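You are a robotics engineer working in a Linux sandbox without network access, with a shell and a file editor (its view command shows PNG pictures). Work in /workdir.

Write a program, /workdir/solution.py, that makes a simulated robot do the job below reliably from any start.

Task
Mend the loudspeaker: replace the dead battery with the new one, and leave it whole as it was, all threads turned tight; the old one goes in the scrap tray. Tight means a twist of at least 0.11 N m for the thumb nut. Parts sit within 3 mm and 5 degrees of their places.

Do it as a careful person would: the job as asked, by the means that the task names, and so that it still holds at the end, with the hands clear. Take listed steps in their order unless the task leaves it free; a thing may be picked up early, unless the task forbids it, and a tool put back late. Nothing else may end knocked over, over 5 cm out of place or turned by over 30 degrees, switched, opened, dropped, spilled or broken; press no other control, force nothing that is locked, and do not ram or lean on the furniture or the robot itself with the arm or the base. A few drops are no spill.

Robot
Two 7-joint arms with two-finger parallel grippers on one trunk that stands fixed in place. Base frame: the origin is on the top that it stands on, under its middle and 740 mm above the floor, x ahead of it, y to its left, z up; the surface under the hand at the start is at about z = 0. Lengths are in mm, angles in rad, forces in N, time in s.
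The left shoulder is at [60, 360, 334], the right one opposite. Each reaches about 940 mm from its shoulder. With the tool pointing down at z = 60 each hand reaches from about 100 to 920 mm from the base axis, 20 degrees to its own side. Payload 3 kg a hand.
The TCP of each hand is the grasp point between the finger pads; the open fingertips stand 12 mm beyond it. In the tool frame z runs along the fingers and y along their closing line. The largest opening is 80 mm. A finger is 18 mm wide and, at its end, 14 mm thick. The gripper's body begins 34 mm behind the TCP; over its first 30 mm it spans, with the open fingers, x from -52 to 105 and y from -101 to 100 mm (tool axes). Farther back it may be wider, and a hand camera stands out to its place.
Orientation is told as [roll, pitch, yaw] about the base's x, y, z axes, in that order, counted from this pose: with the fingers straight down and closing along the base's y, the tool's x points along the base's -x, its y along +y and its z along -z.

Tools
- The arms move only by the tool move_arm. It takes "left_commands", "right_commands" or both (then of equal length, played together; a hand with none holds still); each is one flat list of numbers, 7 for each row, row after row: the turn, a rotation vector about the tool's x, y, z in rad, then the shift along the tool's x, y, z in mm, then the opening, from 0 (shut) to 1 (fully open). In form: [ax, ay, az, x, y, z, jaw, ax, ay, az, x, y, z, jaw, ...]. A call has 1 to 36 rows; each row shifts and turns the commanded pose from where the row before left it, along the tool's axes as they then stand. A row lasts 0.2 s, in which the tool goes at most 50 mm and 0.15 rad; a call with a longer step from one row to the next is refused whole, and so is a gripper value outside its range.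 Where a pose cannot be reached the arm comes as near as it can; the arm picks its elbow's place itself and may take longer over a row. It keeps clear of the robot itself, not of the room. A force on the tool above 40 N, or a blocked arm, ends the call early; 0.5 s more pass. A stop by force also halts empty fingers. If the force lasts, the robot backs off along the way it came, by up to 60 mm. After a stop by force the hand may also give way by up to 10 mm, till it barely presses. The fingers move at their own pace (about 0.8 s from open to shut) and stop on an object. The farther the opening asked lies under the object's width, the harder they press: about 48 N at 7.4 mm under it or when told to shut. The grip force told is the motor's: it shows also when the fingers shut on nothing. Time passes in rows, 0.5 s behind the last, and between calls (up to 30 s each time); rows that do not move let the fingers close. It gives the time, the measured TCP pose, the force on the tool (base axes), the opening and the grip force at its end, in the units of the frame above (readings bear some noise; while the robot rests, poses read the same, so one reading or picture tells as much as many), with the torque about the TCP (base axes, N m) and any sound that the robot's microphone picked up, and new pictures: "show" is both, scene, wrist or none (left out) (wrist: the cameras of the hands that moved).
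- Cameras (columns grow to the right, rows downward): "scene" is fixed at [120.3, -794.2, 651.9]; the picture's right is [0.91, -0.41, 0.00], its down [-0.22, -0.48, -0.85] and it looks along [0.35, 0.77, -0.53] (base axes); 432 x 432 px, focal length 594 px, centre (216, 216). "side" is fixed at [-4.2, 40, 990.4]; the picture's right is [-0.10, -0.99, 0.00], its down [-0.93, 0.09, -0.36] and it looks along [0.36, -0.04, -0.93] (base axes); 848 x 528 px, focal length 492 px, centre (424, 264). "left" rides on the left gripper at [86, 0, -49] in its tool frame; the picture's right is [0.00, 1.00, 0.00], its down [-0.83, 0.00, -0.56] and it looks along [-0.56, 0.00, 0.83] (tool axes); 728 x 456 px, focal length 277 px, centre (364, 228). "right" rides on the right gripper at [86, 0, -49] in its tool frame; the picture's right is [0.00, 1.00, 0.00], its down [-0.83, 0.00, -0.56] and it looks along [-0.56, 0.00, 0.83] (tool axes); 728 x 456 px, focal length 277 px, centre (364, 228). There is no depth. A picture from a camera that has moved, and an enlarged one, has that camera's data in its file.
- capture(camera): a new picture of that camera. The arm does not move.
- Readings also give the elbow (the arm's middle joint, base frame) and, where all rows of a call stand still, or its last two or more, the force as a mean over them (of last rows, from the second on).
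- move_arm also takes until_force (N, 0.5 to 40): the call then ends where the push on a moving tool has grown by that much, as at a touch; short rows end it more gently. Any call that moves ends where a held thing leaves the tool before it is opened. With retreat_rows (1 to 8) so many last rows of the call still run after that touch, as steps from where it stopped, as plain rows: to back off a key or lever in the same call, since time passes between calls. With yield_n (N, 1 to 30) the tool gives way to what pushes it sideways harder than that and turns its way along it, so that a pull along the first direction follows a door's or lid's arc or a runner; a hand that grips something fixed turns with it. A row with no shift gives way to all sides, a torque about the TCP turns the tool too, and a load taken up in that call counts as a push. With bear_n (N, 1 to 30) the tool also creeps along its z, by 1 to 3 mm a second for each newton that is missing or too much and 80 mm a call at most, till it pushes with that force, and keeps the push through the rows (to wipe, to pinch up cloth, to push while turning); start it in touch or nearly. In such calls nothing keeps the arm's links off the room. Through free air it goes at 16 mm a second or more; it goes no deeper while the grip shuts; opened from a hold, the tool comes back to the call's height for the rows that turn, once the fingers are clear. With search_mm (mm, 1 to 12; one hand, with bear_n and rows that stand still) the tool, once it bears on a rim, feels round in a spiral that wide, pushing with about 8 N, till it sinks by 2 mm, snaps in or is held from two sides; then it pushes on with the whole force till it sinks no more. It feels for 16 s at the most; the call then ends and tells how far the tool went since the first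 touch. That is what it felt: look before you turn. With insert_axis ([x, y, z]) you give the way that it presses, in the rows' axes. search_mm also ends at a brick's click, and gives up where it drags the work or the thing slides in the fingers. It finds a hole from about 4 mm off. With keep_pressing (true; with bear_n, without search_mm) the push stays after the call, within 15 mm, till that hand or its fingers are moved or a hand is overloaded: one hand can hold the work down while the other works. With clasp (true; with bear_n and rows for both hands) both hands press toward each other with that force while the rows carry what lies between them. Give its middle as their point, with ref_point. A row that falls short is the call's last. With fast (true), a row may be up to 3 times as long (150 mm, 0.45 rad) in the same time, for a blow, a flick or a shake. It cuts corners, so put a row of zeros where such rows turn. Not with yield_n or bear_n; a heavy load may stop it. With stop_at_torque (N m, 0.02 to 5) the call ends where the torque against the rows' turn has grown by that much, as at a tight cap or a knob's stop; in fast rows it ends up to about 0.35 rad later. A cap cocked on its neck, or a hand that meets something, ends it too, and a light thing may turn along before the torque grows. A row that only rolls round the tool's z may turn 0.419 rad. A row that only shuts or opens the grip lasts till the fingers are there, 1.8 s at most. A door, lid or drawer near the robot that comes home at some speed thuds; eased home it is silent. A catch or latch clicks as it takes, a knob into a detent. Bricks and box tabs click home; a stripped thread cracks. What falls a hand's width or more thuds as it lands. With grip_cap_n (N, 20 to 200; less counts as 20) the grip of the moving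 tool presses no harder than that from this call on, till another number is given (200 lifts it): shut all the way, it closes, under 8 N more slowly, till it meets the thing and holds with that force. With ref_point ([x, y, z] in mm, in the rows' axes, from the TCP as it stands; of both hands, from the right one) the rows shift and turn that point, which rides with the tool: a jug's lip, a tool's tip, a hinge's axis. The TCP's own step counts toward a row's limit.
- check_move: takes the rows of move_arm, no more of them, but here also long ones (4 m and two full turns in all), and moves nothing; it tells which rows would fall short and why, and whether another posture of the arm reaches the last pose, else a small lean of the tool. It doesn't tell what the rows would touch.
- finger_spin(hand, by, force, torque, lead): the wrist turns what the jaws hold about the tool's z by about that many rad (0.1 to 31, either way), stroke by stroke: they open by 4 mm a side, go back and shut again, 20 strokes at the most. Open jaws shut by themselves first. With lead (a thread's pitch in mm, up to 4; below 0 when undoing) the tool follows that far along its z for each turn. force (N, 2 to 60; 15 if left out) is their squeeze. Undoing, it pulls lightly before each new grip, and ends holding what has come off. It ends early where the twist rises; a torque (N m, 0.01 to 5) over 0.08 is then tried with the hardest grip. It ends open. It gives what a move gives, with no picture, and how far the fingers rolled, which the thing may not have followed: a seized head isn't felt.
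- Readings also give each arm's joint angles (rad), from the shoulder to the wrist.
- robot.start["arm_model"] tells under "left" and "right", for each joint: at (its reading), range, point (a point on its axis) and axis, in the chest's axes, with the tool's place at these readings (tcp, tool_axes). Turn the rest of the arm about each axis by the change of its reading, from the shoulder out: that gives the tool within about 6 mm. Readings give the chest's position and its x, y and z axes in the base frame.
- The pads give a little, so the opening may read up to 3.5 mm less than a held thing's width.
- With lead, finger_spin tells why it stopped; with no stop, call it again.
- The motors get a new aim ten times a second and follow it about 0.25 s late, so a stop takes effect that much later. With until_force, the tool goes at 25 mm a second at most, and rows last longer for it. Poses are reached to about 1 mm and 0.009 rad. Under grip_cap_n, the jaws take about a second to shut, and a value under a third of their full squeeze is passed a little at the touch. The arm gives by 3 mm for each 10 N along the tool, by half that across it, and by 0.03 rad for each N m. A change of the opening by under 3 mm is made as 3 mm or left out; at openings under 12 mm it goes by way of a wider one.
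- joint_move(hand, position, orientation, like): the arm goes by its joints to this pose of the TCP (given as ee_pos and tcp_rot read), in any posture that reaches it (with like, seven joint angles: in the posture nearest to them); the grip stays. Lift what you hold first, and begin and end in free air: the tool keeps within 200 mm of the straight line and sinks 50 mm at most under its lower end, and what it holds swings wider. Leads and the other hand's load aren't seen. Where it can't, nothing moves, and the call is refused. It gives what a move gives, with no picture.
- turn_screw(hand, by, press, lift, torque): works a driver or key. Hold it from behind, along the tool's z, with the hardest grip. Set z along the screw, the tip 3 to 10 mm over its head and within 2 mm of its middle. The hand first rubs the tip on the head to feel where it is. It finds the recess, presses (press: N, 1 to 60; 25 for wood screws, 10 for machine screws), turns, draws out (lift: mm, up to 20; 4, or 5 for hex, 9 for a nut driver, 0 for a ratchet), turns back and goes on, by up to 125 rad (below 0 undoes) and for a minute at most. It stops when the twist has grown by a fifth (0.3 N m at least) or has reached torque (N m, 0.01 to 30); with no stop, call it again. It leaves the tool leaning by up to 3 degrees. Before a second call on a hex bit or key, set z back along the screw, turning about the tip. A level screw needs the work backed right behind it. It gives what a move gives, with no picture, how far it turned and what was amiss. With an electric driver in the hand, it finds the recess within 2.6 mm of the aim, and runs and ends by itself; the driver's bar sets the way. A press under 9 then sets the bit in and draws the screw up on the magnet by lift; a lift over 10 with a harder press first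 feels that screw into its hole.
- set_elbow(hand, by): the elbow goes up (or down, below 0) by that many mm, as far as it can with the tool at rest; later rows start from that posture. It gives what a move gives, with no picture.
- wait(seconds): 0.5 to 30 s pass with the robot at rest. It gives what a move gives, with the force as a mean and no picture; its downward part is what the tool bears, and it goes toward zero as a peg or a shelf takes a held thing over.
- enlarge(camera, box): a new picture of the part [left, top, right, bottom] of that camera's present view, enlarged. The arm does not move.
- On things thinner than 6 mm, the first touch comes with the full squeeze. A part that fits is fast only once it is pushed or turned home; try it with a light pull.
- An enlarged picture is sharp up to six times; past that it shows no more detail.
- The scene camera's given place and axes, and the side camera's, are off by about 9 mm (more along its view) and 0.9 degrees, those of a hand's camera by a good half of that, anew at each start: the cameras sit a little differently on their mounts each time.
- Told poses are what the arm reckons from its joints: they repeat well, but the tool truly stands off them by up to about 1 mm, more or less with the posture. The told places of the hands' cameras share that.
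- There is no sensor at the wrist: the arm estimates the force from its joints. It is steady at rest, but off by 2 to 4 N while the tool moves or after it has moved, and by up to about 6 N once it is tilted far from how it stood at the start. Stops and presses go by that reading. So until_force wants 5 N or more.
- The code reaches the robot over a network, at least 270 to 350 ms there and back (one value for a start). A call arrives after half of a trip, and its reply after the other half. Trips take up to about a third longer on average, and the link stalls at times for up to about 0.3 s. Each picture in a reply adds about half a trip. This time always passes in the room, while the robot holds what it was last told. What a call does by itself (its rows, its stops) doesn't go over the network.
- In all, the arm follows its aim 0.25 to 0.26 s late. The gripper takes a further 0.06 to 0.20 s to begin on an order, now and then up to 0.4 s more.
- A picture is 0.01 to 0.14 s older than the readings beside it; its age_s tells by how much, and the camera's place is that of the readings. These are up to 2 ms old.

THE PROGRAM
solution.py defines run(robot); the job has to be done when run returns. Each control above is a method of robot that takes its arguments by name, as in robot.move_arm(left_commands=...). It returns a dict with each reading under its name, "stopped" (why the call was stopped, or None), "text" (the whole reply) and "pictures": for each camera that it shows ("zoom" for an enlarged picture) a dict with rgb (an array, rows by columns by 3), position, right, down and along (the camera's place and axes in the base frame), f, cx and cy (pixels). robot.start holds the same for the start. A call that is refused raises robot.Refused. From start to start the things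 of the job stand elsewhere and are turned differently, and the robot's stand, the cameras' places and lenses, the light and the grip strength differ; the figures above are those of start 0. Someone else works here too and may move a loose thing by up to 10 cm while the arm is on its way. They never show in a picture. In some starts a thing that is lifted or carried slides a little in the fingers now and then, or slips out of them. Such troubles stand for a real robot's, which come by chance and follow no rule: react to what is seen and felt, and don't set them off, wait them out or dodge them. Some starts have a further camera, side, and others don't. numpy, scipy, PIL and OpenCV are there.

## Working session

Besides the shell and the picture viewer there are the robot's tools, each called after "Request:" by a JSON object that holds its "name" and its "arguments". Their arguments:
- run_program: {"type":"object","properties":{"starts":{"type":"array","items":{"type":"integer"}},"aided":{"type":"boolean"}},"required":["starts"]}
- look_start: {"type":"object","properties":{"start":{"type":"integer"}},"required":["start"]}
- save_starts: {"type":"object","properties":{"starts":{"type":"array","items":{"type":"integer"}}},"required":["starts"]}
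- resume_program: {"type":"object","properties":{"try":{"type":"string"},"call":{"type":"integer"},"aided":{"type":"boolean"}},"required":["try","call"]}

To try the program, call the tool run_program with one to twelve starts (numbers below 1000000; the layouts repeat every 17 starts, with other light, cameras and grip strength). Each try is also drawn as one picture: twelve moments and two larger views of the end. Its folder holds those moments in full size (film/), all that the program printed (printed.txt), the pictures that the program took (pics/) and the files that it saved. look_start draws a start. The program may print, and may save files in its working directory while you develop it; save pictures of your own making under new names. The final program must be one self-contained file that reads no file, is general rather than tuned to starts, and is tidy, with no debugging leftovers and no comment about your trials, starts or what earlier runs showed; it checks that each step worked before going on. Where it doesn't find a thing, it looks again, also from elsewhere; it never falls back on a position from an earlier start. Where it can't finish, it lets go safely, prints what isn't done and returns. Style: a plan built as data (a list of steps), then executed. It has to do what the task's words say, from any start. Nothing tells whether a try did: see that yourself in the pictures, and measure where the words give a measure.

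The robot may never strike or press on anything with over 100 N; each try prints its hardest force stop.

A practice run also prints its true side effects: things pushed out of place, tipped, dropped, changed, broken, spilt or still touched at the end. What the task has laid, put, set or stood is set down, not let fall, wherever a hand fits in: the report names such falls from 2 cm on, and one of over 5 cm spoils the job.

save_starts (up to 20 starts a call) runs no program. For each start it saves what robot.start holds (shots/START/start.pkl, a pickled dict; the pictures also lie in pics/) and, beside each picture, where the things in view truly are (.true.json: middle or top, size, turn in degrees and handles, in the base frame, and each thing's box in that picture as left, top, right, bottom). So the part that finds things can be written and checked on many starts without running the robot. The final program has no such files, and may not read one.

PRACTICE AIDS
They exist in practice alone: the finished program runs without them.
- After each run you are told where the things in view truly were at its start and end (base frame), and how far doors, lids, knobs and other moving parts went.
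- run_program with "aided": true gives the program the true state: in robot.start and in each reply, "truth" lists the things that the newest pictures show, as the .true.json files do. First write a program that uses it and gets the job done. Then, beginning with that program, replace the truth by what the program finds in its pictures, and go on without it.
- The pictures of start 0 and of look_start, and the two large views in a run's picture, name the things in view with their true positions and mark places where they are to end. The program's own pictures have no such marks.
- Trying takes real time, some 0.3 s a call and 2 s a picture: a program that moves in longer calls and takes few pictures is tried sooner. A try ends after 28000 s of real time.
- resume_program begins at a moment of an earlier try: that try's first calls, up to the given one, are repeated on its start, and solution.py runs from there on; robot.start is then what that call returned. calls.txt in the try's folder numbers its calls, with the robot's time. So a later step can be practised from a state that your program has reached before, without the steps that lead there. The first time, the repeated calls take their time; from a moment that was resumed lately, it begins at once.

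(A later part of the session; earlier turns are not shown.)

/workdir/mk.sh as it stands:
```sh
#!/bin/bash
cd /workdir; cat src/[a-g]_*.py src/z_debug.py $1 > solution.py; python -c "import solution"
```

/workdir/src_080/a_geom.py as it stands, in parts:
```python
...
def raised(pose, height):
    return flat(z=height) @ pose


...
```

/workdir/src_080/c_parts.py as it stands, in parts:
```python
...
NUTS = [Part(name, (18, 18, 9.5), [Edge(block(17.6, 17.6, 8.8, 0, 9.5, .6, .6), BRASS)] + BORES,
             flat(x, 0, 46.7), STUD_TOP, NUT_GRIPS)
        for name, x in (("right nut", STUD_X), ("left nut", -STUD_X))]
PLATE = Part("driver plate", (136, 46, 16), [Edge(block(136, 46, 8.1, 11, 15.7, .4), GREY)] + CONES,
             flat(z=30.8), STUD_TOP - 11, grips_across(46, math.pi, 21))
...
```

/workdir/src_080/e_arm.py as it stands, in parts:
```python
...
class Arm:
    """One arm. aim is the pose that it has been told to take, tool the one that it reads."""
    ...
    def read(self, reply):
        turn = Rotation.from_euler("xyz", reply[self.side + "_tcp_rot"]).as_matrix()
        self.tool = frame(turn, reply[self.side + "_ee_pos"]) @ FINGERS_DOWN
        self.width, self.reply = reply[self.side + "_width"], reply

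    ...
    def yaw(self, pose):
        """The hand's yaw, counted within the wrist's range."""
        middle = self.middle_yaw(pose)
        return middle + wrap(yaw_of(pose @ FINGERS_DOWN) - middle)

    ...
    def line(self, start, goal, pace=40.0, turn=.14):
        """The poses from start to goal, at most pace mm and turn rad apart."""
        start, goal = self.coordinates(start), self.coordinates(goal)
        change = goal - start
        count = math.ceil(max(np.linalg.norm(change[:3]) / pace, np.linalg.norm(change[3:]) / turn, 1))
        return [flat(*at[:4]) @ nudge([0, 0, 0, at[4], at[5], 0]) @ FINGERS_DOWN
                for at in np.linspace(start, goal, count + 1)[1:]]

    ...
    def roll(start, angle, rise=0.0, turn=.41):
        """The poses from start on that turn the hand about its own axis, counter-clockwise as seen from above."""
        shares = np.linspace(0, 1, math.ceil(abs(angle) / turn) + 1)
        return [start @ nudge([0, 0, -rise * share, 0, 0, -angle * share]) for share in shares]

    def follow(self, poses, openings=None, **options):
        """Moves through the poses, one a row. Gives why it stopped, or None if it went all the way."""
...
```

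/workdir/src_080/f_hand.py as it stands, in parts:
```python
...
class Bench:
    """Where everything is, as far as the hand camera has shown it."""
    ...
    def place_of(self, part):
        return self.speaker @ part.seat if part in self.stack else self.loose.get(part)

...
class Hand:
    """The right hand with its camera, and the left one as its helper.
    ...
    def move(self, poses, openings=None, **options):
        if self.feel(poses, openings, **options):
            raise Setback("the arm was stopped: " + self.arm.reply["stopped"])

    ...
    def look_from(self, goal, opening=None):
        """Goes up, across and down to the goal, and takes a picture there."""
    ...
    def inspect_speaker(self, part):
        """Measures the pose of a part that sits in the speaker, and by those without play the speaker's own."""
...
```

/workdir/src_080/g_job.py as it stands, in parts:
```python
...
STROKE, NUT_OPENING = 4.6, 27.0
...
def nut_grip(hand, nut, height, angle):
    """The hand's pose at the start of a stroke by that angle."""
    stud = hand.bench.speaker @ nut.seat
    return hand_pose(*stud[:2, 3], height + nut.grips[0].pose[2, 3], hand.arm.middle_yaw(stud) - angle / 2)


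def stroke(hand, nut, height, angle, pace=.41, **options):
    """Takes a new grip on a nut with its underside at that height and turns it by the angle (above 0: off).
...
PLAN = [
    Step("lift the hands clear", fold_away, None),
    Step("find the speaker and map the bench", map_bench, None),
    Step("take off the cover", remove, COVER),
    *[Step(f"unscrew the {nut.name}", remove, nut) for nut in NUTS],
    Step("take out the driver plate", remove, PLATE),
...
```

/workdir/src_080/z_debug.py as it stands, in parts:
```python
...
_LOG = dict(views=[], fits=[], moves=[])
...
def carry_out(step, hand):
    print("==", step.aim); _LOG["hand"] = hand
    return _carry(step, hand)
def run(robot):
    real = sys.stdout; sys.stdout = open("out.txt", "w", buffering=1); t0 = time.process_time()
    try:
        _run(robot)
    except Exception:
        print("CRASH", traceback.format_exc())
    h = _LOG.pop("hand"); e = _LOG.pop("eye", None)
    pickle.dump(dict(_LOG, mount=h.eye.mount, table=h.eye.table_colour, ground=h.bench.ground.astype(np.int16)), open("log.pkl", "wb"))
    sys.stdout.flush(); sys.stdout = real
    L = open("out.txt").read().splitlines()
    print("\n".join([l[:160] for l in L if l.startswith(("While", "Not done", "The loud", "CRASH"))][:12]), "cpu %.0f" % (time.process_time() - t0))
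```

```bash
cd /workdir && grep "RES\|CRASH" -A0 runs/081_start123/out.txt; tail -3 runs/081_start123/out.txt | cut -c1-200
```

```text
RES start [(-33.0, 47.0)] 43.5
--
RES 0.1 hand 173.1 nut [(-39.0, 47.0)] base -0.050 Tz 0.030 diff 0.080 w16.3 []
--
RES 0.2 hand 167.5 nut [(-44.0, 47.0)] base -0.100 Tz 0.000 diff 0.100 w16.3 []
--
RES 0.3 hand 161.6 nut [(-50.0, 47.0)] base -0.030 Tz 0.110 diff 0.140 w16.3 []
--
RES 0.4 hand 156.0 nut [(-56.0, 47.0)] base 0.050 Tz 0.030 diff -0.020 w16.3 []
--
RES 0.5 hand 150.4 nut [(-61.0, 47.0)] base 0.030 Tz 0.110 diff 0.080 w16.3 []
--
RES 0.6 hand 144.5 nut [(-67.0, 47.0)] base -0.030 Tz 0.020 diff 0.050 w16.3 []
--
RES 0.7 hand 138.8 nut [(-73.0, 47.0)] base -0.120 Tz -0.040 diff 0.080 w16.3 []
--
RES 0.8 hand 133.1 nut [(-79.0, 47.0)] base -0.170 Tz -0.010 diff 0.160 w16.3 []
--
RES 0.9 hand 127.6 nut [(-85.0, 47.0)] base -0.050 Tz 0.050 diff 0.100 w16.3 []
--
RES 1.0 hand 121.7 nut [(-90.0, 47.0)] base -0.030 Tz 0.010 diff 0.040 w16.3 []
--
RES 1.1 hand 116.0 nut [(-96.0, 47.0)] base -0.020 Tz -0.010 diff 0.010 w16.3 []
--
RES 1.2 hand 110.2 nut [(-102.0, 47.0)] base -0.040 Tz 0.030 diff 0.070 w16.3 []
--
RES 1.3 hand 104.4 nut [(-108.0, 47.0)] base 0.040 Tz 0.120 diff 0.080 w16.3 []
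--
RES 1.4 hand 98.9 nut [(-113.0, 47.0)] base -0.030 Tz 0.020 diff 0.050 w16.3 []
--
RES 1.5 hand 93.1 nut [(-119.0, 47.0)] base 0.050 Tz 0.050 diff 0.000 w16.3 []
--
RES 1.6 hand 87.3 nut [(-125.0, 47.0)] base 0.020 Tz 0.060 diff 0.040 w16.3 []
--
RES 1.7 hand 81.8 nut [(-130.0, 47.0)] base -0.040 Tz 0.150 diff 0.190 w16.3 []
--
RES 1.8 hand 76.0 nut [(-136.0, 47.0)] base -0.020 Tz 0.210 diff 0.230 w16.3 []
--
RES 1.9 hand 70.5 nut [(-141.0, 47.0)] base 0.100 Tz 0.340 diff 0.240 w16.3 []
--
RES 2.0 hand 64.7 nut [(-143.0, 47.0)] base 0.040 Tz 0.160 diff 0.120 w16.7 []
--
RES 2.1 hand 58.9 nut [(-144.0, 47.0)] base 0.040 Tz 0.140 diff 0.100 w16.7 []
--
RES 2.2 hand 53.1 nut [(-144.0, 47.0)] base 0.110 Tz 0.100 diff -0.010 w16.7 []
--
RES 2.3 hand 47.5 nut [(-144.0, 47.0)] base -0.020 Tz 0.040 diff 0.060 w16.7 []
--
RES 2.4 hand 41.7 nut [(-144.0, 47.0)] base -0.020 Tz 0.060 diff 0.080 w16.3 []
--
RES 2.5 hand 36.0 nut [(-144.0, 47.0)] base 0.010 Tz 0.210 diff 0.200 w16.3 []
--
RES 2.6 hand 30.3 nut [(-145.0, 47.0)] base 0.030 Tz 0.210 diff 0.180 w16.3 []
RES 2.5 hand 36.0 nut [(-144.0, 47.0)] base 0.010 Tz 0.210 diff 0.200 w16.3 []
#55 t742 _run (317.6 72.7 61.4 | 30.3 t0.2) d[-0.4, -0.3, 0.0] F[-1.0, 0.2, 0.0] Tz0.21 w16.3 q-0.1
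RES 2.6 hand 30.3 nut [(-145.0, 47.0)] base 0.030 Tz 0.210 diff 0.180 w16.3 []
```

```bash
cd /workdir && cat > dev/x16.py <<'EOF'
def _run(robot):
    arm = Arm(robot, "right"); _LOG["hand"] = type("H", (), dict(eye=type("E", (), dict(mount=0, table_colour=0)), bench=Bench()))
    def nut(reply):
        return [o["yaw"] for o in reply.get("truth") or [] if o["name"] == "thumb nut" and "centre" in o and math.dist(o["centre"][:2], arm.tool[:2, 3]) < 8]
    tz = lambda: arm.reply["right_ft_torque"][2]
    heard = lambda: [l for l in arm.reply["text"].splitlines() if l.startswith("heard")]
    arm.follow(arm.roll(arm.aim, -1.3), 0)
    for i, a in enumerate([.1] * 10 + [.2, .2, .4, .4]):
        arm.follow(arm.roll(arm.aim, -a, 0, .075), 0); t = [tz()]; h = heard()
        for k in range(2): arm.follow([arm.aim] * 3, 0); t.append(tz())
        arm.follow([arm.aim] * 4, 27); u = [tz()]
        arm.follow([arm.aim] * 3, 27, show="wrist"); u.append(tz())
        print("RES hand %.1f nut %s held %s open %s" % (math.degrees(arm.yaw(arm.tool)), nut(arm.reply), t, u), h)
    print("RES", arm.reply["text"].replace("\n", " | "))
    arm.follow(arm.roll(arm.aim, 2.5), 27)
    for torque in (.12, .2, .4):
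        arm.read(robot.finger_spin(hand="right", by=2.0, force=40, torque=torque, lead=.8)); arm.aim = arm.tool
        print("RES spin", torque, [l for l in arm.reply["text"].splitlines() if not l.startswith(("left", "right", "chest"))])
        arm.follow([arm.aim], 27, show="wrist"); print("RES nut", nut(arm.reply), math.degrees(arm.yaw(arm.tool)))
EOF
./mk.sh dev/x16.py
```

```text
(no output)
```

Request:
{"name": "resume_program", "arguments": {"try": "079_start123", "call": 177, "aided": true}}

```text
start 123: the program ran to its end; ended at 773 s after 78 calls; force stops 0; side effects: none; picture: runs/082_start123/film.png
truly, at the start (base frame, mm): new battery middle [405.0, -39.0, 5.0], turned -126.0 degrees; grille cover middle [318.0, 130.0, 40.0], turned -90.0 degrees; scrap tray top [258.0, -100.0, 4.0], turned 55.0 degrees; leaflet middle [576.0, 37.0, 133.0], turned -83.0 degrees; power bank sleeve middle [468.0, -325.0, 41.0], turned -90.0 degrees; scrap tray middle [258.0, -100.0, 12.0], turned -125.0 degrees
truly, at the end (base frame, mm): new battery middle [318.0, 130.0, 23.0], turned -91.0 degrees; amplifier board middle [318.0, 130.0, 33.0], turned -91.0 degrees; driver plate middle [318.0, 130.0, 39.0], turned -91.0 degrees; thumb nut middle [371.0, 318.0, 5.0], turned 27.0 degrees; thumb nut middle [318.0, 72.0, 51.0], turned -149.0 degrees; grille cover middle [205.0, 125.0, 21.0], turned -90.0 degrees; dead battery middle [258.0, -99.0, 9.0], turned -95.0 degrees; scrap tray top [258.0, -100.0, 4.0], turned 55.0 degrees; speaker back shell middle [318.0, 130.0, 28.0], turned -90.0 degrees; scrap tray middle [258.0, -100.0, 12.0], turned -125.0 degrees; leaflet middle [576.0, 37.0, 133.0], turned -83.0 degrees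; round cell middle [258.0, -280.0, 36.0], turned -90.0 degrees; round cell middle [258.0, -314.0, 36.0], turned -90.0 degrees; power bank sleeve middle [468.0, -325.0, 41.0], turned -90.0 degrees; round cell middle [258.0, -348.0, 36.0], turned -90.0 degrees
 cpu 1
```

```bash
cd /workdir; grep "RES" runs/082_start123/out.txt | cut -c1-900; grep -A12 CRASH runs/082_start123/out.txt
```

```text
RES hand 98.7 nut [-112.0] held [0.0, -0.09, -0.08] open [-0.11, -0.12] []
RES hand 92.8 nut [-118.0] held [0.07, 0.02, 0.01] open [-0.04, -0.05] []
RES hand 87.1 nut [-124.0] held [0.11, 0.04, 0.0] open [-0.07, -0.07] []
RES hand 81.5 nut [-129.0] held [0.19, 0.12, 0.05] open [-0.03, -0.02] []
RES hand 75.8 nut [-135.0] held [0.2, 0.05, 0.02] open [-0.01, -0.02] []
RES hand 69.9 nut [-141.0] held [0.29, 0.19, 0.12] open [0.02, 0.02] []
RES hand 64.2 nut [-146.0] held [0.21, 0.15, 0.06] open [-0.07, -0.07] []
RES hand 58.3 nut [-147.0] held [0.23, 0.08, 0.08] open [-0.01, -0.01] []
RES hand 52.5 nut [-147.0] held [0.17, 0.11, 0.07] open [0.02, 0.02] []
RES hand 47.1 nut [-147.0] held [0.18, 0.11, 0.11] open [0.05, 0.04] []
RES hand 35.4 nut [-147.0] held [0.14, 0.12, 0.11] open [0.06, 0.07] []
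RES hand 23.9 nut [-148.0] held [0.27, 0.17, 0.08] open [0.04, 0.03] []
RES hand 1.3 nut [-148.0] held [-0.04, -0.06, -0.09] open [-0.04, -0.05] []
RES hand -21.8 nut [-148.0] held [0.19, 0.13, 0.09] open [-0.01, 0.01] []
RES time_s: 732.5 | left_ee_pos: [139.8, 309.8, 789.9] | left_tcp_rot: [-0.002, -0.002, -0.546] | left_wrist_force: [1.3, 0.7, 0.3] | left_mean force: [1.35, 0.62, 0.25] | left_ft_torque: [-0.28, 0.23, 0.07] | left_width: 80.2 | left_grip_force: 0.1 | left_joint angles: [0.52, -0.686, 0.005, 1.269, 0.009, 2.559, -0.016] | left_elbow: [-58.8, 427.0, 631.0] | right_ee_pos: [317.9, 72.4, 61.5] | right_tcp_rot: [0.0, 0.0, -0.38] | right_wrist_force: [-0.7, 0.5, -2.2] | right_mean force: [-0.66, 0.59, -2.26] | right_ft_torque: [-0.15, -0.11, 0.01] | right_width: 27.0 | right_grip_force: 0.0 | right_joint angles: [1.396, 0.417, -0.319, 2.361, 0.33, 0.403, 1.176] | right_elbow: [120.2, -167.8, 591.1] | right joints allow a turn about the tool's z of: [1.396, -5.76] | chest position: [-0.1, 0.1, 334.2] | chest axes: [[1.0, 0.0, 0.0], [0.0, 1.0, 0.0], [0.0, 0.0, 1.0]]
RES spin 0.12 ['time_s: 746.4', 'fingers rolled: 0.017', 'strokes: 2', 'stopped: the twist at the wrist rose to the torque asked for']
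RES nut [-147.0] 119.69088340282897
RES spin 0.2 ['time_s: 760.1', 'fingers rolled: 0.035', 'strokes: 2', 'stopped: the twist at the wrist rose to the torque asked for']
RES nut [-148.0] 102.21555605970347
RES spin 0.4 ['time_s: 771.4', 'fingers rolled: 2.007', 'strokes: 2']
RES nut [-149.0] -11.97481791823421
```

```bash
cd /workdir && grep -l -i "crack" runs/*/out.txt | head; cat > dev/x17.py <<'EOF'
def _run(robot):
    hand = Hand(robot); arm = hand.arm; bench = hand.bench
    for s in PLAN[:3]: carry_out(s, hand)
    heard = lambda: "".join(l for l in arm.reply["text"].splitlines() if l.startswith("heard"))
    def yaw():
        arm.follow([arm.aim], NUT_OPENING, show="wrist")
        r = [o["yaw"] for o in arm.reply.get("truth") or [] if o["name"] == "thumb nut" and "centre" in o and math.dist(o["centre"][:2], arm.tool[:2, 3]) < 8]
        return r[0] if r else float("nan")
    for nut in NUTS:
        hand.inspect_speaker(PLATE); stud = bench.place_of(nut); z = stud[2, 3]
        grip = nut_grip(hand, nut, z, 2.2)
        hand.look_from(raised(grip, 30), NUT_OPENING); hand.move(arm.line(arm.aim, grip, 5), until_force=12)
        y0 = yaw(); rel = lambda: (y0 - yaw() + 180) % 360 - 180
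        out = []
        for torque in ((.14, .22) if nut is NUTS[0] else (.18, .18)):
            stroke(hand, nut, z, 2.2); force = arm.reply["right_grip_force"]; loose = rel()
            hand.move([*arm.roll(arm.aim, -.2), nut_grip(hand, nut, z + .3, -4)], NUT_OPENING)
            t0 = arm.reply["time_s"]
            r = robot.finger_spin(hand="right", by=4.0, force=30, torque=torque, lead=.8); arm.read(r); arm.aim = arm.tool; h = heard()
            out.append("T%.2f from %d rolled %.2f n%s %s%s %ds -> %+d;" % (torque, loose, r["fingers rolled"], r["strokes"], "TW" if "twist" in r["text"] else r["stopped"], h, r["time_s"] - t0, rel()))
        for pace in (.15, .41):
            stroke(hand, nut, z, -2.6, pace=pace); h = heard(); out.append("over %+d%s" % (rel(), h))
        print("While RES F%.0f" % force, *out)
        hand.move(arm.line(arm.aim, raised(arm.aim, 30), 15), NUT_OPENING)
EOF
sed -i 's/l\[:160\] for l in L/l[:230] for l in L/' src/z_debug.py; ./mk.sh dev/x17.py; python - <<'EOF'
import re
print([l for l in open('/workdir/runs/082_start123/out.txt') if 'spin' in l][:1])
EOF
grep -rn "fingers rolled\|finger_spin" dev/*.py src_025/*.py 2>/dev/null | cut -c1-170 | head
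```

```text
["RES spin 0.12 ['time_s: 746.4', 'fingers rolled: 0.017', 'strokes: 2', 'stopped: the twist at the wrist rose to the torque asked for']\n"]
dev/base.py:15:        r=s.take(s.robot.finger_spin(hand=s.hand,**kw)); s.rep('spin %s'%kw); return r
dev/x16.py:17:        arm.read(robot.finger_spin(hand="right", by=2.0, force=40, torque=torque, lead=.8)); arm.aim = arm.tool
dev/x17.py:19:            r = robot.finger_spin(hand="right", by=4.0, force=30, torque=torque, lead=.8); arm.read(r); arm.aim = arm.tool; h = heard()
dev/x17.py:20:            out.append("T%.2f from %d rolled %.2f n%s %s%s %ds -> %+d;" % (torque, loose, r["fingers rolled"], r["strokes"], "TW" if "twist" in r["text"] el
```

```bash
cd /workdir && python - <<'EOF'
s=open('dev/x17.py').read()
s=s.replace('r["fingers rolled"], r["strokes"]','float(r["text"].split("fingers rolled: ")[1].split()[0]), r["text"].split("strokes: ")[1].split()[0]')
s=s.replace('h = heard()\n            out.append("T','h = heard(); print("KEYS", {k: v for k, v in r.items() if not k.startswith(("left", "right", "chest", "text"))})\n            out.append("T')
open('dev/x17.py','w').write(s)
EOF
./mk.sh dev/x17.py; grep -c KEYS solution.py
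```

```text
1
```

Request:
{"name": "run_program", "arguments": {"starts": [123,124,125,126,127,128,129,130,131,132,133,136], "aided": true}}

```text
start 123: the program ran to its end; ended at 89 s after 32 calls; force stops 0; side effects: none; picture: runs/083_start123/film.png
truly, at the start (base frame, mm): new battery middle [405.0, -39.0, 5.0], turned -126.0 degrees; grille cover middle [318.0, 130.0, 40.0], turned -90.0 degrees; scrap tray top [258.0, -100.0, 4.0], turned 55.0 degrees; leaflet middle [576.0, 37.0, 133.0], turned -83.0 degrees; power bank sleeve middle [468.0, -325.0, 41.0], turned -90.0 degrees; scrap tray middle [258.0, -100.0, 12.0], turned -125.0 degrees
truly, at the end (base frame, mm): new battery middle [405.0, -39.0, 5.0], turned -126.0 degrees; amplifier board middle [318.0, 130.0, 34.0], turned -90.0 degrees; driver plate middle [318.0, 130.0, 39.0], turned -90.0 degrees; thumb nut middle [318.0, 188.0, 51.0], turned -90.0 degrees; thumb nut middle [318.0, 72.0, 52.0], turned 37.0 degrees; grille cover middle [205.0, 125.0, 21.0], turned -90.0 degrees; dead battery middle [318.0, 131.0, 23.0], turned -90.0 degrees; scrap tray top [258.0, -100.0, 4.0], turned 55.0 degrees; speaker back shell middle [318.0, 130.0, 28.0], turned -90.0 degrees; scrap tray middle [258.0, -100.0, 12.0], turned -125.0 degrees; leaflet middle [576.0, 37.0, 133.0], turned -83.0 degrees; round cell middle [258.0, -280.0, 36.0], turned -90.0 degrees; round cell middle [258.0, -314.0, 36.0], turned -90.0 degrees; round cell middle [258.0, -348.0, 36.0], turned -90.0 degrees; power bank sleeve middle [468.0, -325.0, 41.0], turned -90.0 degrees
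CRASH Traceback (most recent call last): cpu 4

start 124: the program ran to its end; ended at 93 s after 33 calls; force stops 0; side effects: none; picture: runs/083_start124/film.png
truly, at the start (base frame, mm): new battery middle [151.0, 48.0, 5.0], turned 158.0 degrees; grille cover middle [318.0, 230.0, 40.0], turned -90.0 degrees; scrap tray top [264.0, -37.0, 4.0], turned 177.0 degrees; leaflet middle [561.0, 303.0, 133.0], turned -95.0 degrees; speaker back shell middle [318.0, 230.0, 28.0], turned -90.0 degrees; power bank sleeve middle [468.0, -225.0, 41.0], turned -90.0 degrees
truly, at the end (base frame, mm): new battery middle [151.0, 48.0, 5.0], turned 158.0 degrees; amplifier board middle [318.0, 230.0, 34.0], turned -90.0 degrees; driver plate middle [318.0, 230.0, 39.0], turned -90.0 degrees; thumb nut middle [318.0, 288.0, 51.0], turned -90.0 degrees; thumb nut middle [318.0, 172.0, 52.0], turned 35.0 degrees; grille cover middle [205.0, 170.0, 21.0], turned -91.0 degrees; dead battery middle [318.0, 230.0, 23.0], turned -90.0 degrees; scrap tray top [264.0, -37.0, 4.0], turned 177.0 degrees; speaker back shell middle [318.0, 230.0, 28.0], turned -90.0 degrees; scrap tray middle [264.0, -37.0, 12.0], turned -3.0 degrees; leaflet middle [561.0, 303.0, 133.0], turned -95.0 degrees; round cell middle [258.0, -180.0, 36.0], turned -90.0 degrees; round cell middle [258.0, -214.0, 36.0], turned -90.0 degrees; power bank sleeve middle [468.0, -225.0, 41.0], turned -90.0 degrees; round cell middle [258.0, -248.0, 36.0], turned -90.0 degrees
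CRASH Traceback (most recent call last): cpu 4

start 125: the program ran to its end; ended at 92 s after 32 calls; force stops 0; side effects: none; picture: runs/083_start125/film.png
truly, at the start (base frame, mm): new battery middle [353.0, 155.0, 5.0], turned 175.0 degrees; grille cover middle [268.0, 130.0, 40.0], turned -90.0 degrees; scrap tray top [258.0, -97.0, 4.0], turned -104.0 degrees; leaflet middle [535.0, 141.0, 133.0], turned -93.0 degrees; power bank sleeve middle [418.0, -325.0, 41.0], turned -90.0 degrees; scrap tray middle [258.0, -97.0, 12.0], turned 76.0 degrees; speaker back shell middle [268.0, 130.0, 28.0], turned -90.0 degrees; round cell middle [208.0, -280.0, 36.0], turned -90.0 degrees; upper cell spacer middle [353.0, -390.0, 12.0], turned -90.0 degrees; round cell middle [208.0, -314.0, 36.0], turned -90.0 degrees; lower cell spacer middle [288.0, -390.0, 7.0], turned -90.0 degrees; round cell middle [208.0, -348.0, 36.0], turned -90.0 degrees
truly, at the end (base frame, mm): new battery middle [353.0, 155.0, 5.0], turned 175.0 degrees; amplifier board middle [268.0, 131.0, 34.0], turned -90.0 degrees; driver plate middle [268.0, 131.0, 39.0], turned -90.0 degrees; thumb nut middle [268.0, 189.0, 51.0], turned -90.0 degrees; thumb nut middle [268.0, 73.0, 52.0], turned 31.0 degrees; grille cover middle [295.0, 350.0, 21.0], turned -90.0 degrees; dead battery middle [268.0, 130.0, 23.0], turned -90.0 degrees; scrap tray top [258.0, -97.0, 4.0], turned -104.0 degrees; speaker back shell middle [268.0, 131.0, 28.0], turned -90.0 degrees; scrap tray middle [258.0, -97.0, 12.0], turned 76.0 degrees; leaflet middle [535.0, 141.0, 133.0], turned -93.0 degrees; round cell middle [208.0, -280.0, 36.0], turned -90.0 degrees; round cell middle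 [208.0, -314.0, 36.0], turned -90.0 degrees; power bank sleeve middle [418.0, -325.0, 41.0], turned -90.0 degrees; round cell middle [208.0, -348.0, 36.0], turned -90.0 degrees
CRASH Traceback (most recent call last): cpu 4

start 126: the program ran to its end; ended at 88 s after 32 calls; force stops 0; side effects: none; picture: runs/083_start126/film.png
truly, at the start (base frame, mm): new battery middle [355.0, 6.0, 5.0], turned 64.0 degrees; grille cover middle [268.0, 80.0, 40.0], turned -90.0 degrees; scrap tray top [324.0, -130.0, 4.0], turned -107.0 degrees; leaflet middle [514.0, 119.0, 133.0], turned -93.0 degrees; scrap tray middle [324.0, -130.0, 12.0], turned 73.0 degrees; power bank sleeve middle [418.0, -375.0, 41.0], turned -90.0 degrees; round cell middle [208.0, -330.0, 36.0], turned -90.0 degrees; upper cell spacer middle [353.0, -440.0, 12.0], turned -90.0 degrees
truly, at the end (base frame, mm): new battery middle [355.0, 6.0, 5.0], turned 64.0 degrees; amplifier board middle [268.0, 80.0, 34.0], turned -90.0 degrees; driver plate middle [268.0, 80.0, 39.0], turned -90.0 degrees; thumb nut middle [268.0, 138.0, 51.0], turned -90.0 degrees; thumb nut middle [268.0, 22.0, 52.0], turned 36.0 degrees; grille cover middle [296.0, 290.0, 21.0], turned -90.0 degrees; dead battery middle [268.0, 80.0, 23.0], turned -90.0 degrees; scrap tray top [324.0, -130.0, 4.0], turned -107.0 degrees; speaker back shell middle [268.0, 80.0, 28.0], turned -90.0 degrees; scrap tray middle [324.0, -130.0, 12.0], turned 73.0 degrees; leaflet middle [514.0, 119.0, 133.0], turned -93.0 degrees; round cell middle [208.0, -330.0, 36.0], turned -90.0 degrees; round cell middle [208.0, -364.0, 36.0], turned -90.0 degrees; round cell middle [208.0, -398.0, 36.0], turned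 -90.0 degrees; power bank sleeve middle [418.0, -375.0, 41.0], turned -90.0 degrees
CRASH Traceback (most recent call last): cpu 4

start 127: the program ran to its end; ended at 87 s after 32 calls; force stops 0; side effects: none; picture: runs/083_start127/film.png
truly, at the start (base frame, mm): new battery middle [226.0, 200.0, 5.0], turned 66.0 degrees; grille cover middle [318.0, 30.0, 40.0], turned -90.0 degrees; scrap tray top [381.0, -280.0, 4.0], turned 93.0 degrees; leaflet middle [523.0, 60.0, 133.0], turned -88.0 degrees; power bank sleeve middle [468.0, -425.0, 41.0], turned -90.0 degrees; scrap tray middle [381.0, -280.0, 12.0], turned -87.0 degrees; speaker back shell middle [318.0, 30.0, 28.0], turned -90.0 degrees; upper cell spacer middle [403.0, -490.0, 12.0], turned -90.0 degrees; round cell middle [258.0, -380.0, 36.0], turned -90.0 degrees; round cell middle [258.0, -414.0, 36.0], turned -90.0 degrees; lower cell spacer middle [338.0, -490.0, 7.0], turned -90.0 degrees; round cell middle [258.0, -448.0, 36.0], turned -90.0 degrees
truly, at the end (base frame, mm): new battery middle [226.0, 200.0, 5.0], turned 66.0 degrees; amplifier board middle [318.0, 30.0, 34.0], turned -90.0 degrees; driver plate middle [318.0, 30.0, 39.0], turned -90.0 degrees; thumb nut middle [318.0, 88.0, 51.0], turned -90.0 degrees; thumb nut middle [318.0, -28.0, 52.0], turned 36.0 degrees; grille cover middle [205.0, 36.0, 21.0], turned -90.0 degrees; dead battery middle [318.0, 30.0, 23.0], turned -90.0 degrees; scrap tray top [381.0, -280.0, 4.0], turned 93.0 degrees; speaker back shell middle [318.0, 30.0, 28.0], turned -90.0 degrees; leaflet middle [523.0, 60.0, 133.0], turned -88.0 degrees; scrap tray middle [381.0, -280.0, 12.0], turned -87.0 degrees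; round cell middle [258.0, -380.0, 36.0], turned -90.0 degrees; round cell middle [258.0, -414.0, 36.0], turned -90.0 degrees; round cell middle [258.0, -448.0, 36.0], turned -90.0 degrees; power bank sleeve middle [468.0, -425.0, 41.0], turned -90.0 degrees
CRASH Traceback (most recent call last): cpu 4

start 128: the program ran to its end; ended at 90 s after 33 calls; force stops 0; side effects: none; picture: runs/083_start128/film.png
truly, at the start (base frame, mm): new battery middle [414.0, 163.0, 5.0], turned 44.0 degrees; grille cover middle [318.0, 130.0, 40.0], turned -90.0 degrees; scrap tray top [429.0, -93.0, 4.0], turned 168.0 degrees; leaflet middle [570.0, 249.0, 133.0], turned -87.0 degrees; scrap tray middle [429.0, -93.0, 12.0], turned -12.0 degrees; speaker back shell middle [318.0, 130.0, 28.0], turned -90.0 degrees; power bank sleeve middle [468.0, -325.0, 41.0], turned -90.0 degrees
truly, at the end (base frame, mm): new battery middle [414.0, 163.0, 5.0], turned 44.0 degrees; amplifier board middle [318.0, 130.0, 34.0], turned -90.0 degrees; driver plate middle [318.0, 130.0, 39.0], turned -90.0 degrees; thumb nut middle [318.0, 188.0, 51.0], turned -90.0 degrees; thumb nut middle [318.0, 72.0, 52.0], turned 36.0 degrees; grille cover middle [206.0, 126.0, 21.0], turned -90.0 degrees; dead battery middle [318.0, 130.0, 23.0], turned -90.0 degrees; scrap tray top [429.0, -93.0, 4.0], turned 168.0 degrees; speaker back shell middle [318.0, 130.0, 28.0], turned -90.0 degrees; scrap tray middle [429.0, -93.0, 12.0], turned -12.0 degrees; leaflet middle [570.0, 249.0, 133.0], turned -87.0 degrees; round cell middle [258.0, -280.0, 36.0], turned -90.0 degrees; round cell middle [258.0, -314.0, 36.0], turned -90.0 degrees; power bank sleeve middle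 [468.0, -325.0, 41.0], turned -90.0 degrees; round cell middle [258.0, -348.0, 36.0], turned -90.0 degrees
CRASH Traceback (most recent call last): cpu 4

start 129: the program ran to its end; ended at 91 s after 33 calls; force stops 0; side effects: none; picture: runs/083_start129/film.png
truly, at the start (base frame, mm): new battery middle [425.0, 267.0, 5.0], turned -113.0 degrees; grille cover middle [318.0, 230.0, 40.0], turned -90.0 degrees; scrap tray top [400.0, -23.0, 4.0], turned -170.0 degrees; leaflet middle [601.0, 309.0, 133.0], turned -92.0 degrees; scrap tray middle [400.0, -23.0, 12.0], turned 10.0 degrees; power bank sleeve middle [468.0, -225.0, 41.0], turned -90.0 degrees; speaker back shell middle [318.0, 230.0, 28.0], turned -90.0 degrees
truly, at the end (base frame, mm): new battery middle [425.0, 267.0, 5.0], turned -113.0 degrees; amplifier board middle [318.0, 230.0, 34.0], turned -90.0 degrees; driver plate middle [318.0, 230.0, 39.0], turned -90.0 degrees; thumb nut middle [318.0, 288.0, 51.0], turned -90.0 degrees; thumb nut middle [318.0, 172.0, 52.0], turned 31.0 degrees; grille cover middle [205.0, 171.0, 21.0], turned -90.0 degrees; dead battery middle [318.0, 230.0, 23.0], turned -90.0 degrees; scrap tray top [400.0, -23.0, 4.0], turned -170.0 degrees; speaker back shell middle [318.0, 230.0, 28.0], turned -90.0 degrees; scrap tray middle [400.0, -23.0, 12.0], turned 10.0 degrees; leaflet middle [601.0, 309.0, 133.0], turned -92.0 degrees; round cell middle [258.0, -180.0, 36.0], turned -90.0 degrees; round cell middle [258.0, -214.0, 36.0], turned -90.0 degrees; power bank sleeve middle [468.0, -225.0, 41.0], turned -90.0 degrees; round cell middle [258.0, -248.0, 36.0], turned -90.0 degrees
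CRASH Traceback (most recent call last): cpu 4

start 130: the program ran to its end; ended at 90 s after 32 calls; force stops 0; side effects: none; picture: runs/083_start130/film.png
truly, at the start (base frame, mm): new battery middle [398.0, 24.0, 5.0], turned -154.0 degrees; grille cover middle [318.0, 130.0, 40.0], turned -90.0 degrees; scrap tray top [297.0, -107.0, 4.0], turned 101.0 degrees; leaflet middle [571.0, 18.0, 133.0], turned -86.0 degrees; power bank sleeve middle [468.0, -325.0, 41.0], turned -90.0 degrees; speaker back shell middle [318.0, 130.0, 28.0], turned -90.0 degrees
truly, at the end (base frame, mm): new battery middle [398.0, 24.0, 5.0], turned -154.0 degrees; amplifier board middle [318.0, 130.0, 34.0], turned -90.0 degrees; driver plate middle [318.0, 130.0, 39.0], turned -90.0 degrees; thumb nut middle [318.0, 188.0, 51.0], turned -90.0 degrees; thumb nut middle [318.0, 72.0, 52.0], turned 36.0 degrees; grille cover middle [206.0, 127.0, 21.0], turned -90.0 degrees; dead battery middle [318.0, 130.0, 23.0], turned -90.0 degrees; scrap tray top [297.0, -107.0, 4.0], turned 101.0 degrees; speaker back shell middle [318.0, 130.0, 28.0], turned -90.0 degrees; scrap tray middle [297.0, -107.0, 12.0], turned -79.0 degrees; leaflet middle [571.0, 18.0, 133.0], turned -86.0 degrees; round cell middle [258.0, -280.0, 36.0], turned -90.0 degrees; round cell middle [258.0, -314.0, 36.0], turned -90.0 degrees; power bank sleeve middle [468.0, -325.0, 41.0], turned -90.0 degrees; round cell middle [258.0, -348.0, 36.0], turned -90.0 degrees
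CRASH Traceback (most recent call last): cpu 4

start 131: the program ran to its end; ended at 94 s after 33 calls; force stops 0; side effects: none; picture: runs/083_start131/film.png
truly, at the start (base frame, mm): new battery middle [181.0, 147.0, 5.0], turned -159.0 degrees; grille cover middle [318.0, 180.0, 40.0], turned -90.0 degrees; scrap tray top [273.0, -94.0, 4.0], turned -172.0 degrees; leaflet middle [512.0, 181.0, 133.0], turned -98.0 degrees; power bank sleeve middle [468.0, -275.0, 41.0], turned -90.0 degrees; speaker back shell middle [318.0, 180.0, 28.0], turned -90.0 degrees; scrap tray middle [273.0, -94.0, 12.0], turned 8.0 degrees
truly, at the end (base frame, mm): new battery middle [181.0, 147.0, 5.0], turned -159.0 degrees; amplifier board middle [318.0, 181.0, 34.0], turned -90.0 degrees; driver plate middle [318.0, 181.0, 39.0], turned -90.0 degrees; thumb nut middle [318.0, 239.0, 51.0], turned -90.0 degrees; thumb nut middle [318.0, 123.0, 52.0], turned 35.0 degrees; grille cover middle [325.0, 350.0, 21.0], turned 0.0 degrees; dead battery middle [318.0, 180.0, 23.0], turned -90.0 degrees; scrap tray top [273.0, -94.0, 4.0], turned -172.0 degrees; speaker back shell middle [318.0, 181.0, 28.0], turned -90.0 degrees; leaflet middle [512.0, 181.0, 133.0], turned -98.0 degrees; scrap tray middle [273.0, -94.0, 12.0], turned 8.0 degrees; round cell middle [258.0, -230.0, 36.0], turned -90.0 degrees; round cell middle [258.0, -264.0, 36.0], turned -90.0 degrees; power bank sleeve middle [468.0, -275.0, 41.0], turned -90.0 degrees
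CRASH Traceback (most recent call last): cpu 4

start 132: the program ran to its end; ended at 89 s after 32 calls; force stops 0; side effects: none; picture: runs/083_start132/film.png
truly, at the start (base frame, mm): new battery middle [270.0, -116.0, 5.0], turned -110.0 degrees; grille cover middle [318.0, 130.0, 40.0], turned -90.0 degrees; scrap tray top [431.0, -51.0, 4.0], turned 74.0 degrees; leaflet middle [625.0, 15.0, 133.0], turned -89.0 degrees; power bank sleeve middle [468.0, -325.0, 41.0], turned -90.0 degrees; scrap tray middle [431.0, -51.0, 12.0], turned -106.0 degrees; upper cell spacer middle [403.0, -390.0, 12.0], turned -90.0 degrees; round cell middle [258.0, -280.0, 36.0], turned -90.0 degrees; round cell middle [258.0, -314.0, 36.0], turned -90.0 degrees; lower cell spacer middle [338.0, -390.0, 7.0], turned -90.0 degrees; speaker back shell middle [318.0, 130.0, 28.0], turned -90.0 degrees; round cell middle [258.0, -348.0, 36.0], turned -90.0 degrees; round cell middle [258.0, -382.0, 36.0], turned -90.0 degrees; round cell middle [258.0, -416.0, 36.0], turned -90.0 degrees
truly, at the end (base frame, mm): new battery middle [270.0, -116.0, 5.0], turned -110.0 degrees; amplifier board middle [318.0, 130.0, 34.0], turned -90.0 degrees; driver plate middle [318.0, 130.0, 39.0], turned -90.0 degrees; thumb nut middle [318.0, 188.0, 51.0], turned -90.0 degrees; thumb nut middle [318.0, 72.0, 52.0], turned 36.0 degrees; grille cover middle [205.0, 126.0, 21.0], turned -90.0 degrees; dead battery middle [318.0, 130.0, 23.0], turned -90.0 degrees; scrap tray top [431.0, -51.0, 4.0], turned 74.0 degrees; speaker back shell middle [318.0, 130.0, 28.0], turned -90.0 degrees; scrap tray middle [431.0, -51.0, 12.0], turned -106.0 degrees; leaflet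 middle [625.0, 15.0, 133.0], turned -89.0 degrees; round cell middle [258.0, -280.0, 36.0], turned -90.0 degrees; round cell middle [258.0, -314.0, 36.0], turned -90.0 degrees; power bank sleeve middle [468.0, -325.0, 41.0], turned -90.0 degrees; round cell middle [258.0, -348.0, 36.0], turned -90.0 degrees
CRASH Traceback (most recent call last): cpu 4

start 133: the program ran to its end; ended at 92 s after 32 calls; force stops 0; side effects: none; picture: runs/083_start133/film.png
truly, at the start (base frame, mm): new battery middle [154.0, -5.0, 5.0], turned 170.0 degrees; grille cover middle [268.0, 80.0, 40.0], turned -90.0 degrees; scrap tray top [327.0, -200.0, 4.0], turned 121.0 degrees; leaflet middle [500.0, 153.0, 133.0], turned -69.0 degrees; power bank sleeve middle [418.0, -375.0, 41.0], turned -90.0 degrees; scrap tray middle [327.0, -200.0, 12.0], turned -59.0 degrees; upper cell spacer middle [353.0, -440.0, 12.0], turned -90.0 degrees; round cell middle [208.0, -330.0, 36.0], turned -90.0 degrees; round cell middle [208.0, -364.0, 36.0], turned -90.0 degrees; lower cell spacer middle [288.0, -440.0, 7.0], turned -90.0 degrees; round cell middle [208.0, -398.0, 36.0], turned -90.0 degrees; round cell middle [208.0, -432.0, 36.0], turned -90.0 degrees
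truly, at the end (base frame, mm): new battery middle [154.0, -5.0, 5.0], turned 170.0 degrees; amplifier board middle [268.0, 80.0, 34.0], turned -90.0 degrees; driver plate middle [268.0, 80.0, 39.0], turned -90.0 degrees; thumb nut middle [268.0, 138.0, 51.0], turned -90.0 degrees; thumb nut middle [268.0, 22.0, 52.0], turned 36.0 degrees; grille cover middle [265.0, -69.0, 21.0], turned 0.0 degrees; dead battery middle [268.0, 80.0, 23.0], turned -90.0 degrees; scrap tray top [327.0, -200.0, 4.0], turned 121.0 degrees; speaker back shell middle [268.0, 80.0, 28.0], turned -90.0 degrees; scrap tray middle [327.0, -200.0, 12.0], turned -59.0 degrees; leaflet middle [500.0, 153.0, 133.0], turned -69.0 degrees; round cell middle [208.0, -330.0, 36.0], turned -90.0 degrees; round cell middle [208.0, -364.0, 36.0], turned -90.0 degrees; power bank sleeve middle [418.0, -375.0, 41.0], turned -90.0 degrees; round cell middle [208.0, -398.0, 36.0], turned -90.0 degrees
CRASH Traceback (most recent call last): cpu 4

start 136: the program ran to its end; ended at 90 s after 32 calls; force stops 0; side effects: none; picture: runs/083_start136/film.png
truly, at the start (base frame, mm): new battery middle [201.0, -104.0, 5.0], turned -62.0 degrees; grille cover middle [318.0, 30.0, 40.0], turned -90.0 degrees; scrap tray top [366.0, -155.0, 4.0], turned -103.0 degrees; power bank sleeve middle [468.0, -425.0, 41.0], turned -90.0 degrees; leaflet middle [586.0, -18.0, 133.0], turned -95.0 degrees; upper cell spacer middle [403.0, -490.0, 12.0], turned -90.0 degrees; scrap tray middle [366.0, -155.0, 12.0], turned 77.0 degrees; lower cell spacer middle [338.0, -490.0, 7.0], turned -90.0 degrees; round cell middle [258.0, -380.0, 36.0], turned -90.0 degrees; round cell middle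 [258.0, -414.0, 36.0], turned -90.0 degrees; round cell middle [258.0, -448.0, 36.0], turned -90.0 degrees; round cell middle [258.0, -482.0, 36.0], turned -90.0 degrees; usb module middle [408.0, -605.0, 6.0], turned -90.0 degrees; round cell middle [258.0, -516.0, 36.0], turned -90.0 degrees; leaflet middle [637.0, -690.0, 133.0], turned -90.0 degrees; speaker back shell middle [318.0, 30.0, 28.0], turned -90.0 degrees
truly, at the end (base frame, mm): new battery middle [201.0, -104.0, 5.0], turned -62.0 degrees; amplifier board middle [318.0, 30.0, 34.0], turned -90.0 degrees; driver plate middle [318.0, 30.0, 39.0], turned -90.0 degrees; thumb nut middle [318.0, 88.0, 51.0], turned -90.0 degrees; thumb nut middle [318.0, -28.0, 52.0], turned 36.0 degrees; grille cover middle [205.0, 35.0, 21.0], turned -90.0 degrees; dead battery middle [317.0, 30.0, 23.0], turned -90.0 degrees; scrap tray top [366.0, -155.0, 4.0], turned -103.0 degrees; speaker back shell middle [318.0, 30.0, 28.0], turned -90.0 degrees; scrap tray middle [366.0, -155.0, 12.0], turned 77.0 degrees; leaflet middle [586.0, -18.0, 133.0], turned -95.0 degrees; round cell middle [258.0, -380.0, 36.0], turned -90.0 degrees; round cell middle [258.0, -414.0, 36.0], turned -90.0 degrees; power bank sleeve middle [468.0, -425.0, 41.0], turned -90.0 degrees; round cell middle [258.0, -448.0, 36.0], turned -90.0 degrees
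CRASH Traceback (most recent call last): cpu 4
```

```bash
cd /workdir && tail -4 runs/083_start123/out.txt | cut -c1-250; python - <<'EOF'
s=open('dev/x17.py').read()
s=s.replace('hand.move([*arm.roll(arm.aim, -.2), nut_grip(hand, nut, z + .3, -4)], NUT_OPENING)','g = nut_grip(hand, nut, z + .3, -4); hand.move([*arm.roll(arm.aim, arm.yaw(g) - arm.yaw(arm.aim)), g], NUT_OPENING)')
open('dev/x17.py','w').write(s)
EOF
./mk.sh dev/x17.py
```

```text
Refused: row 3 steps farther than a row can; nothing moved
```

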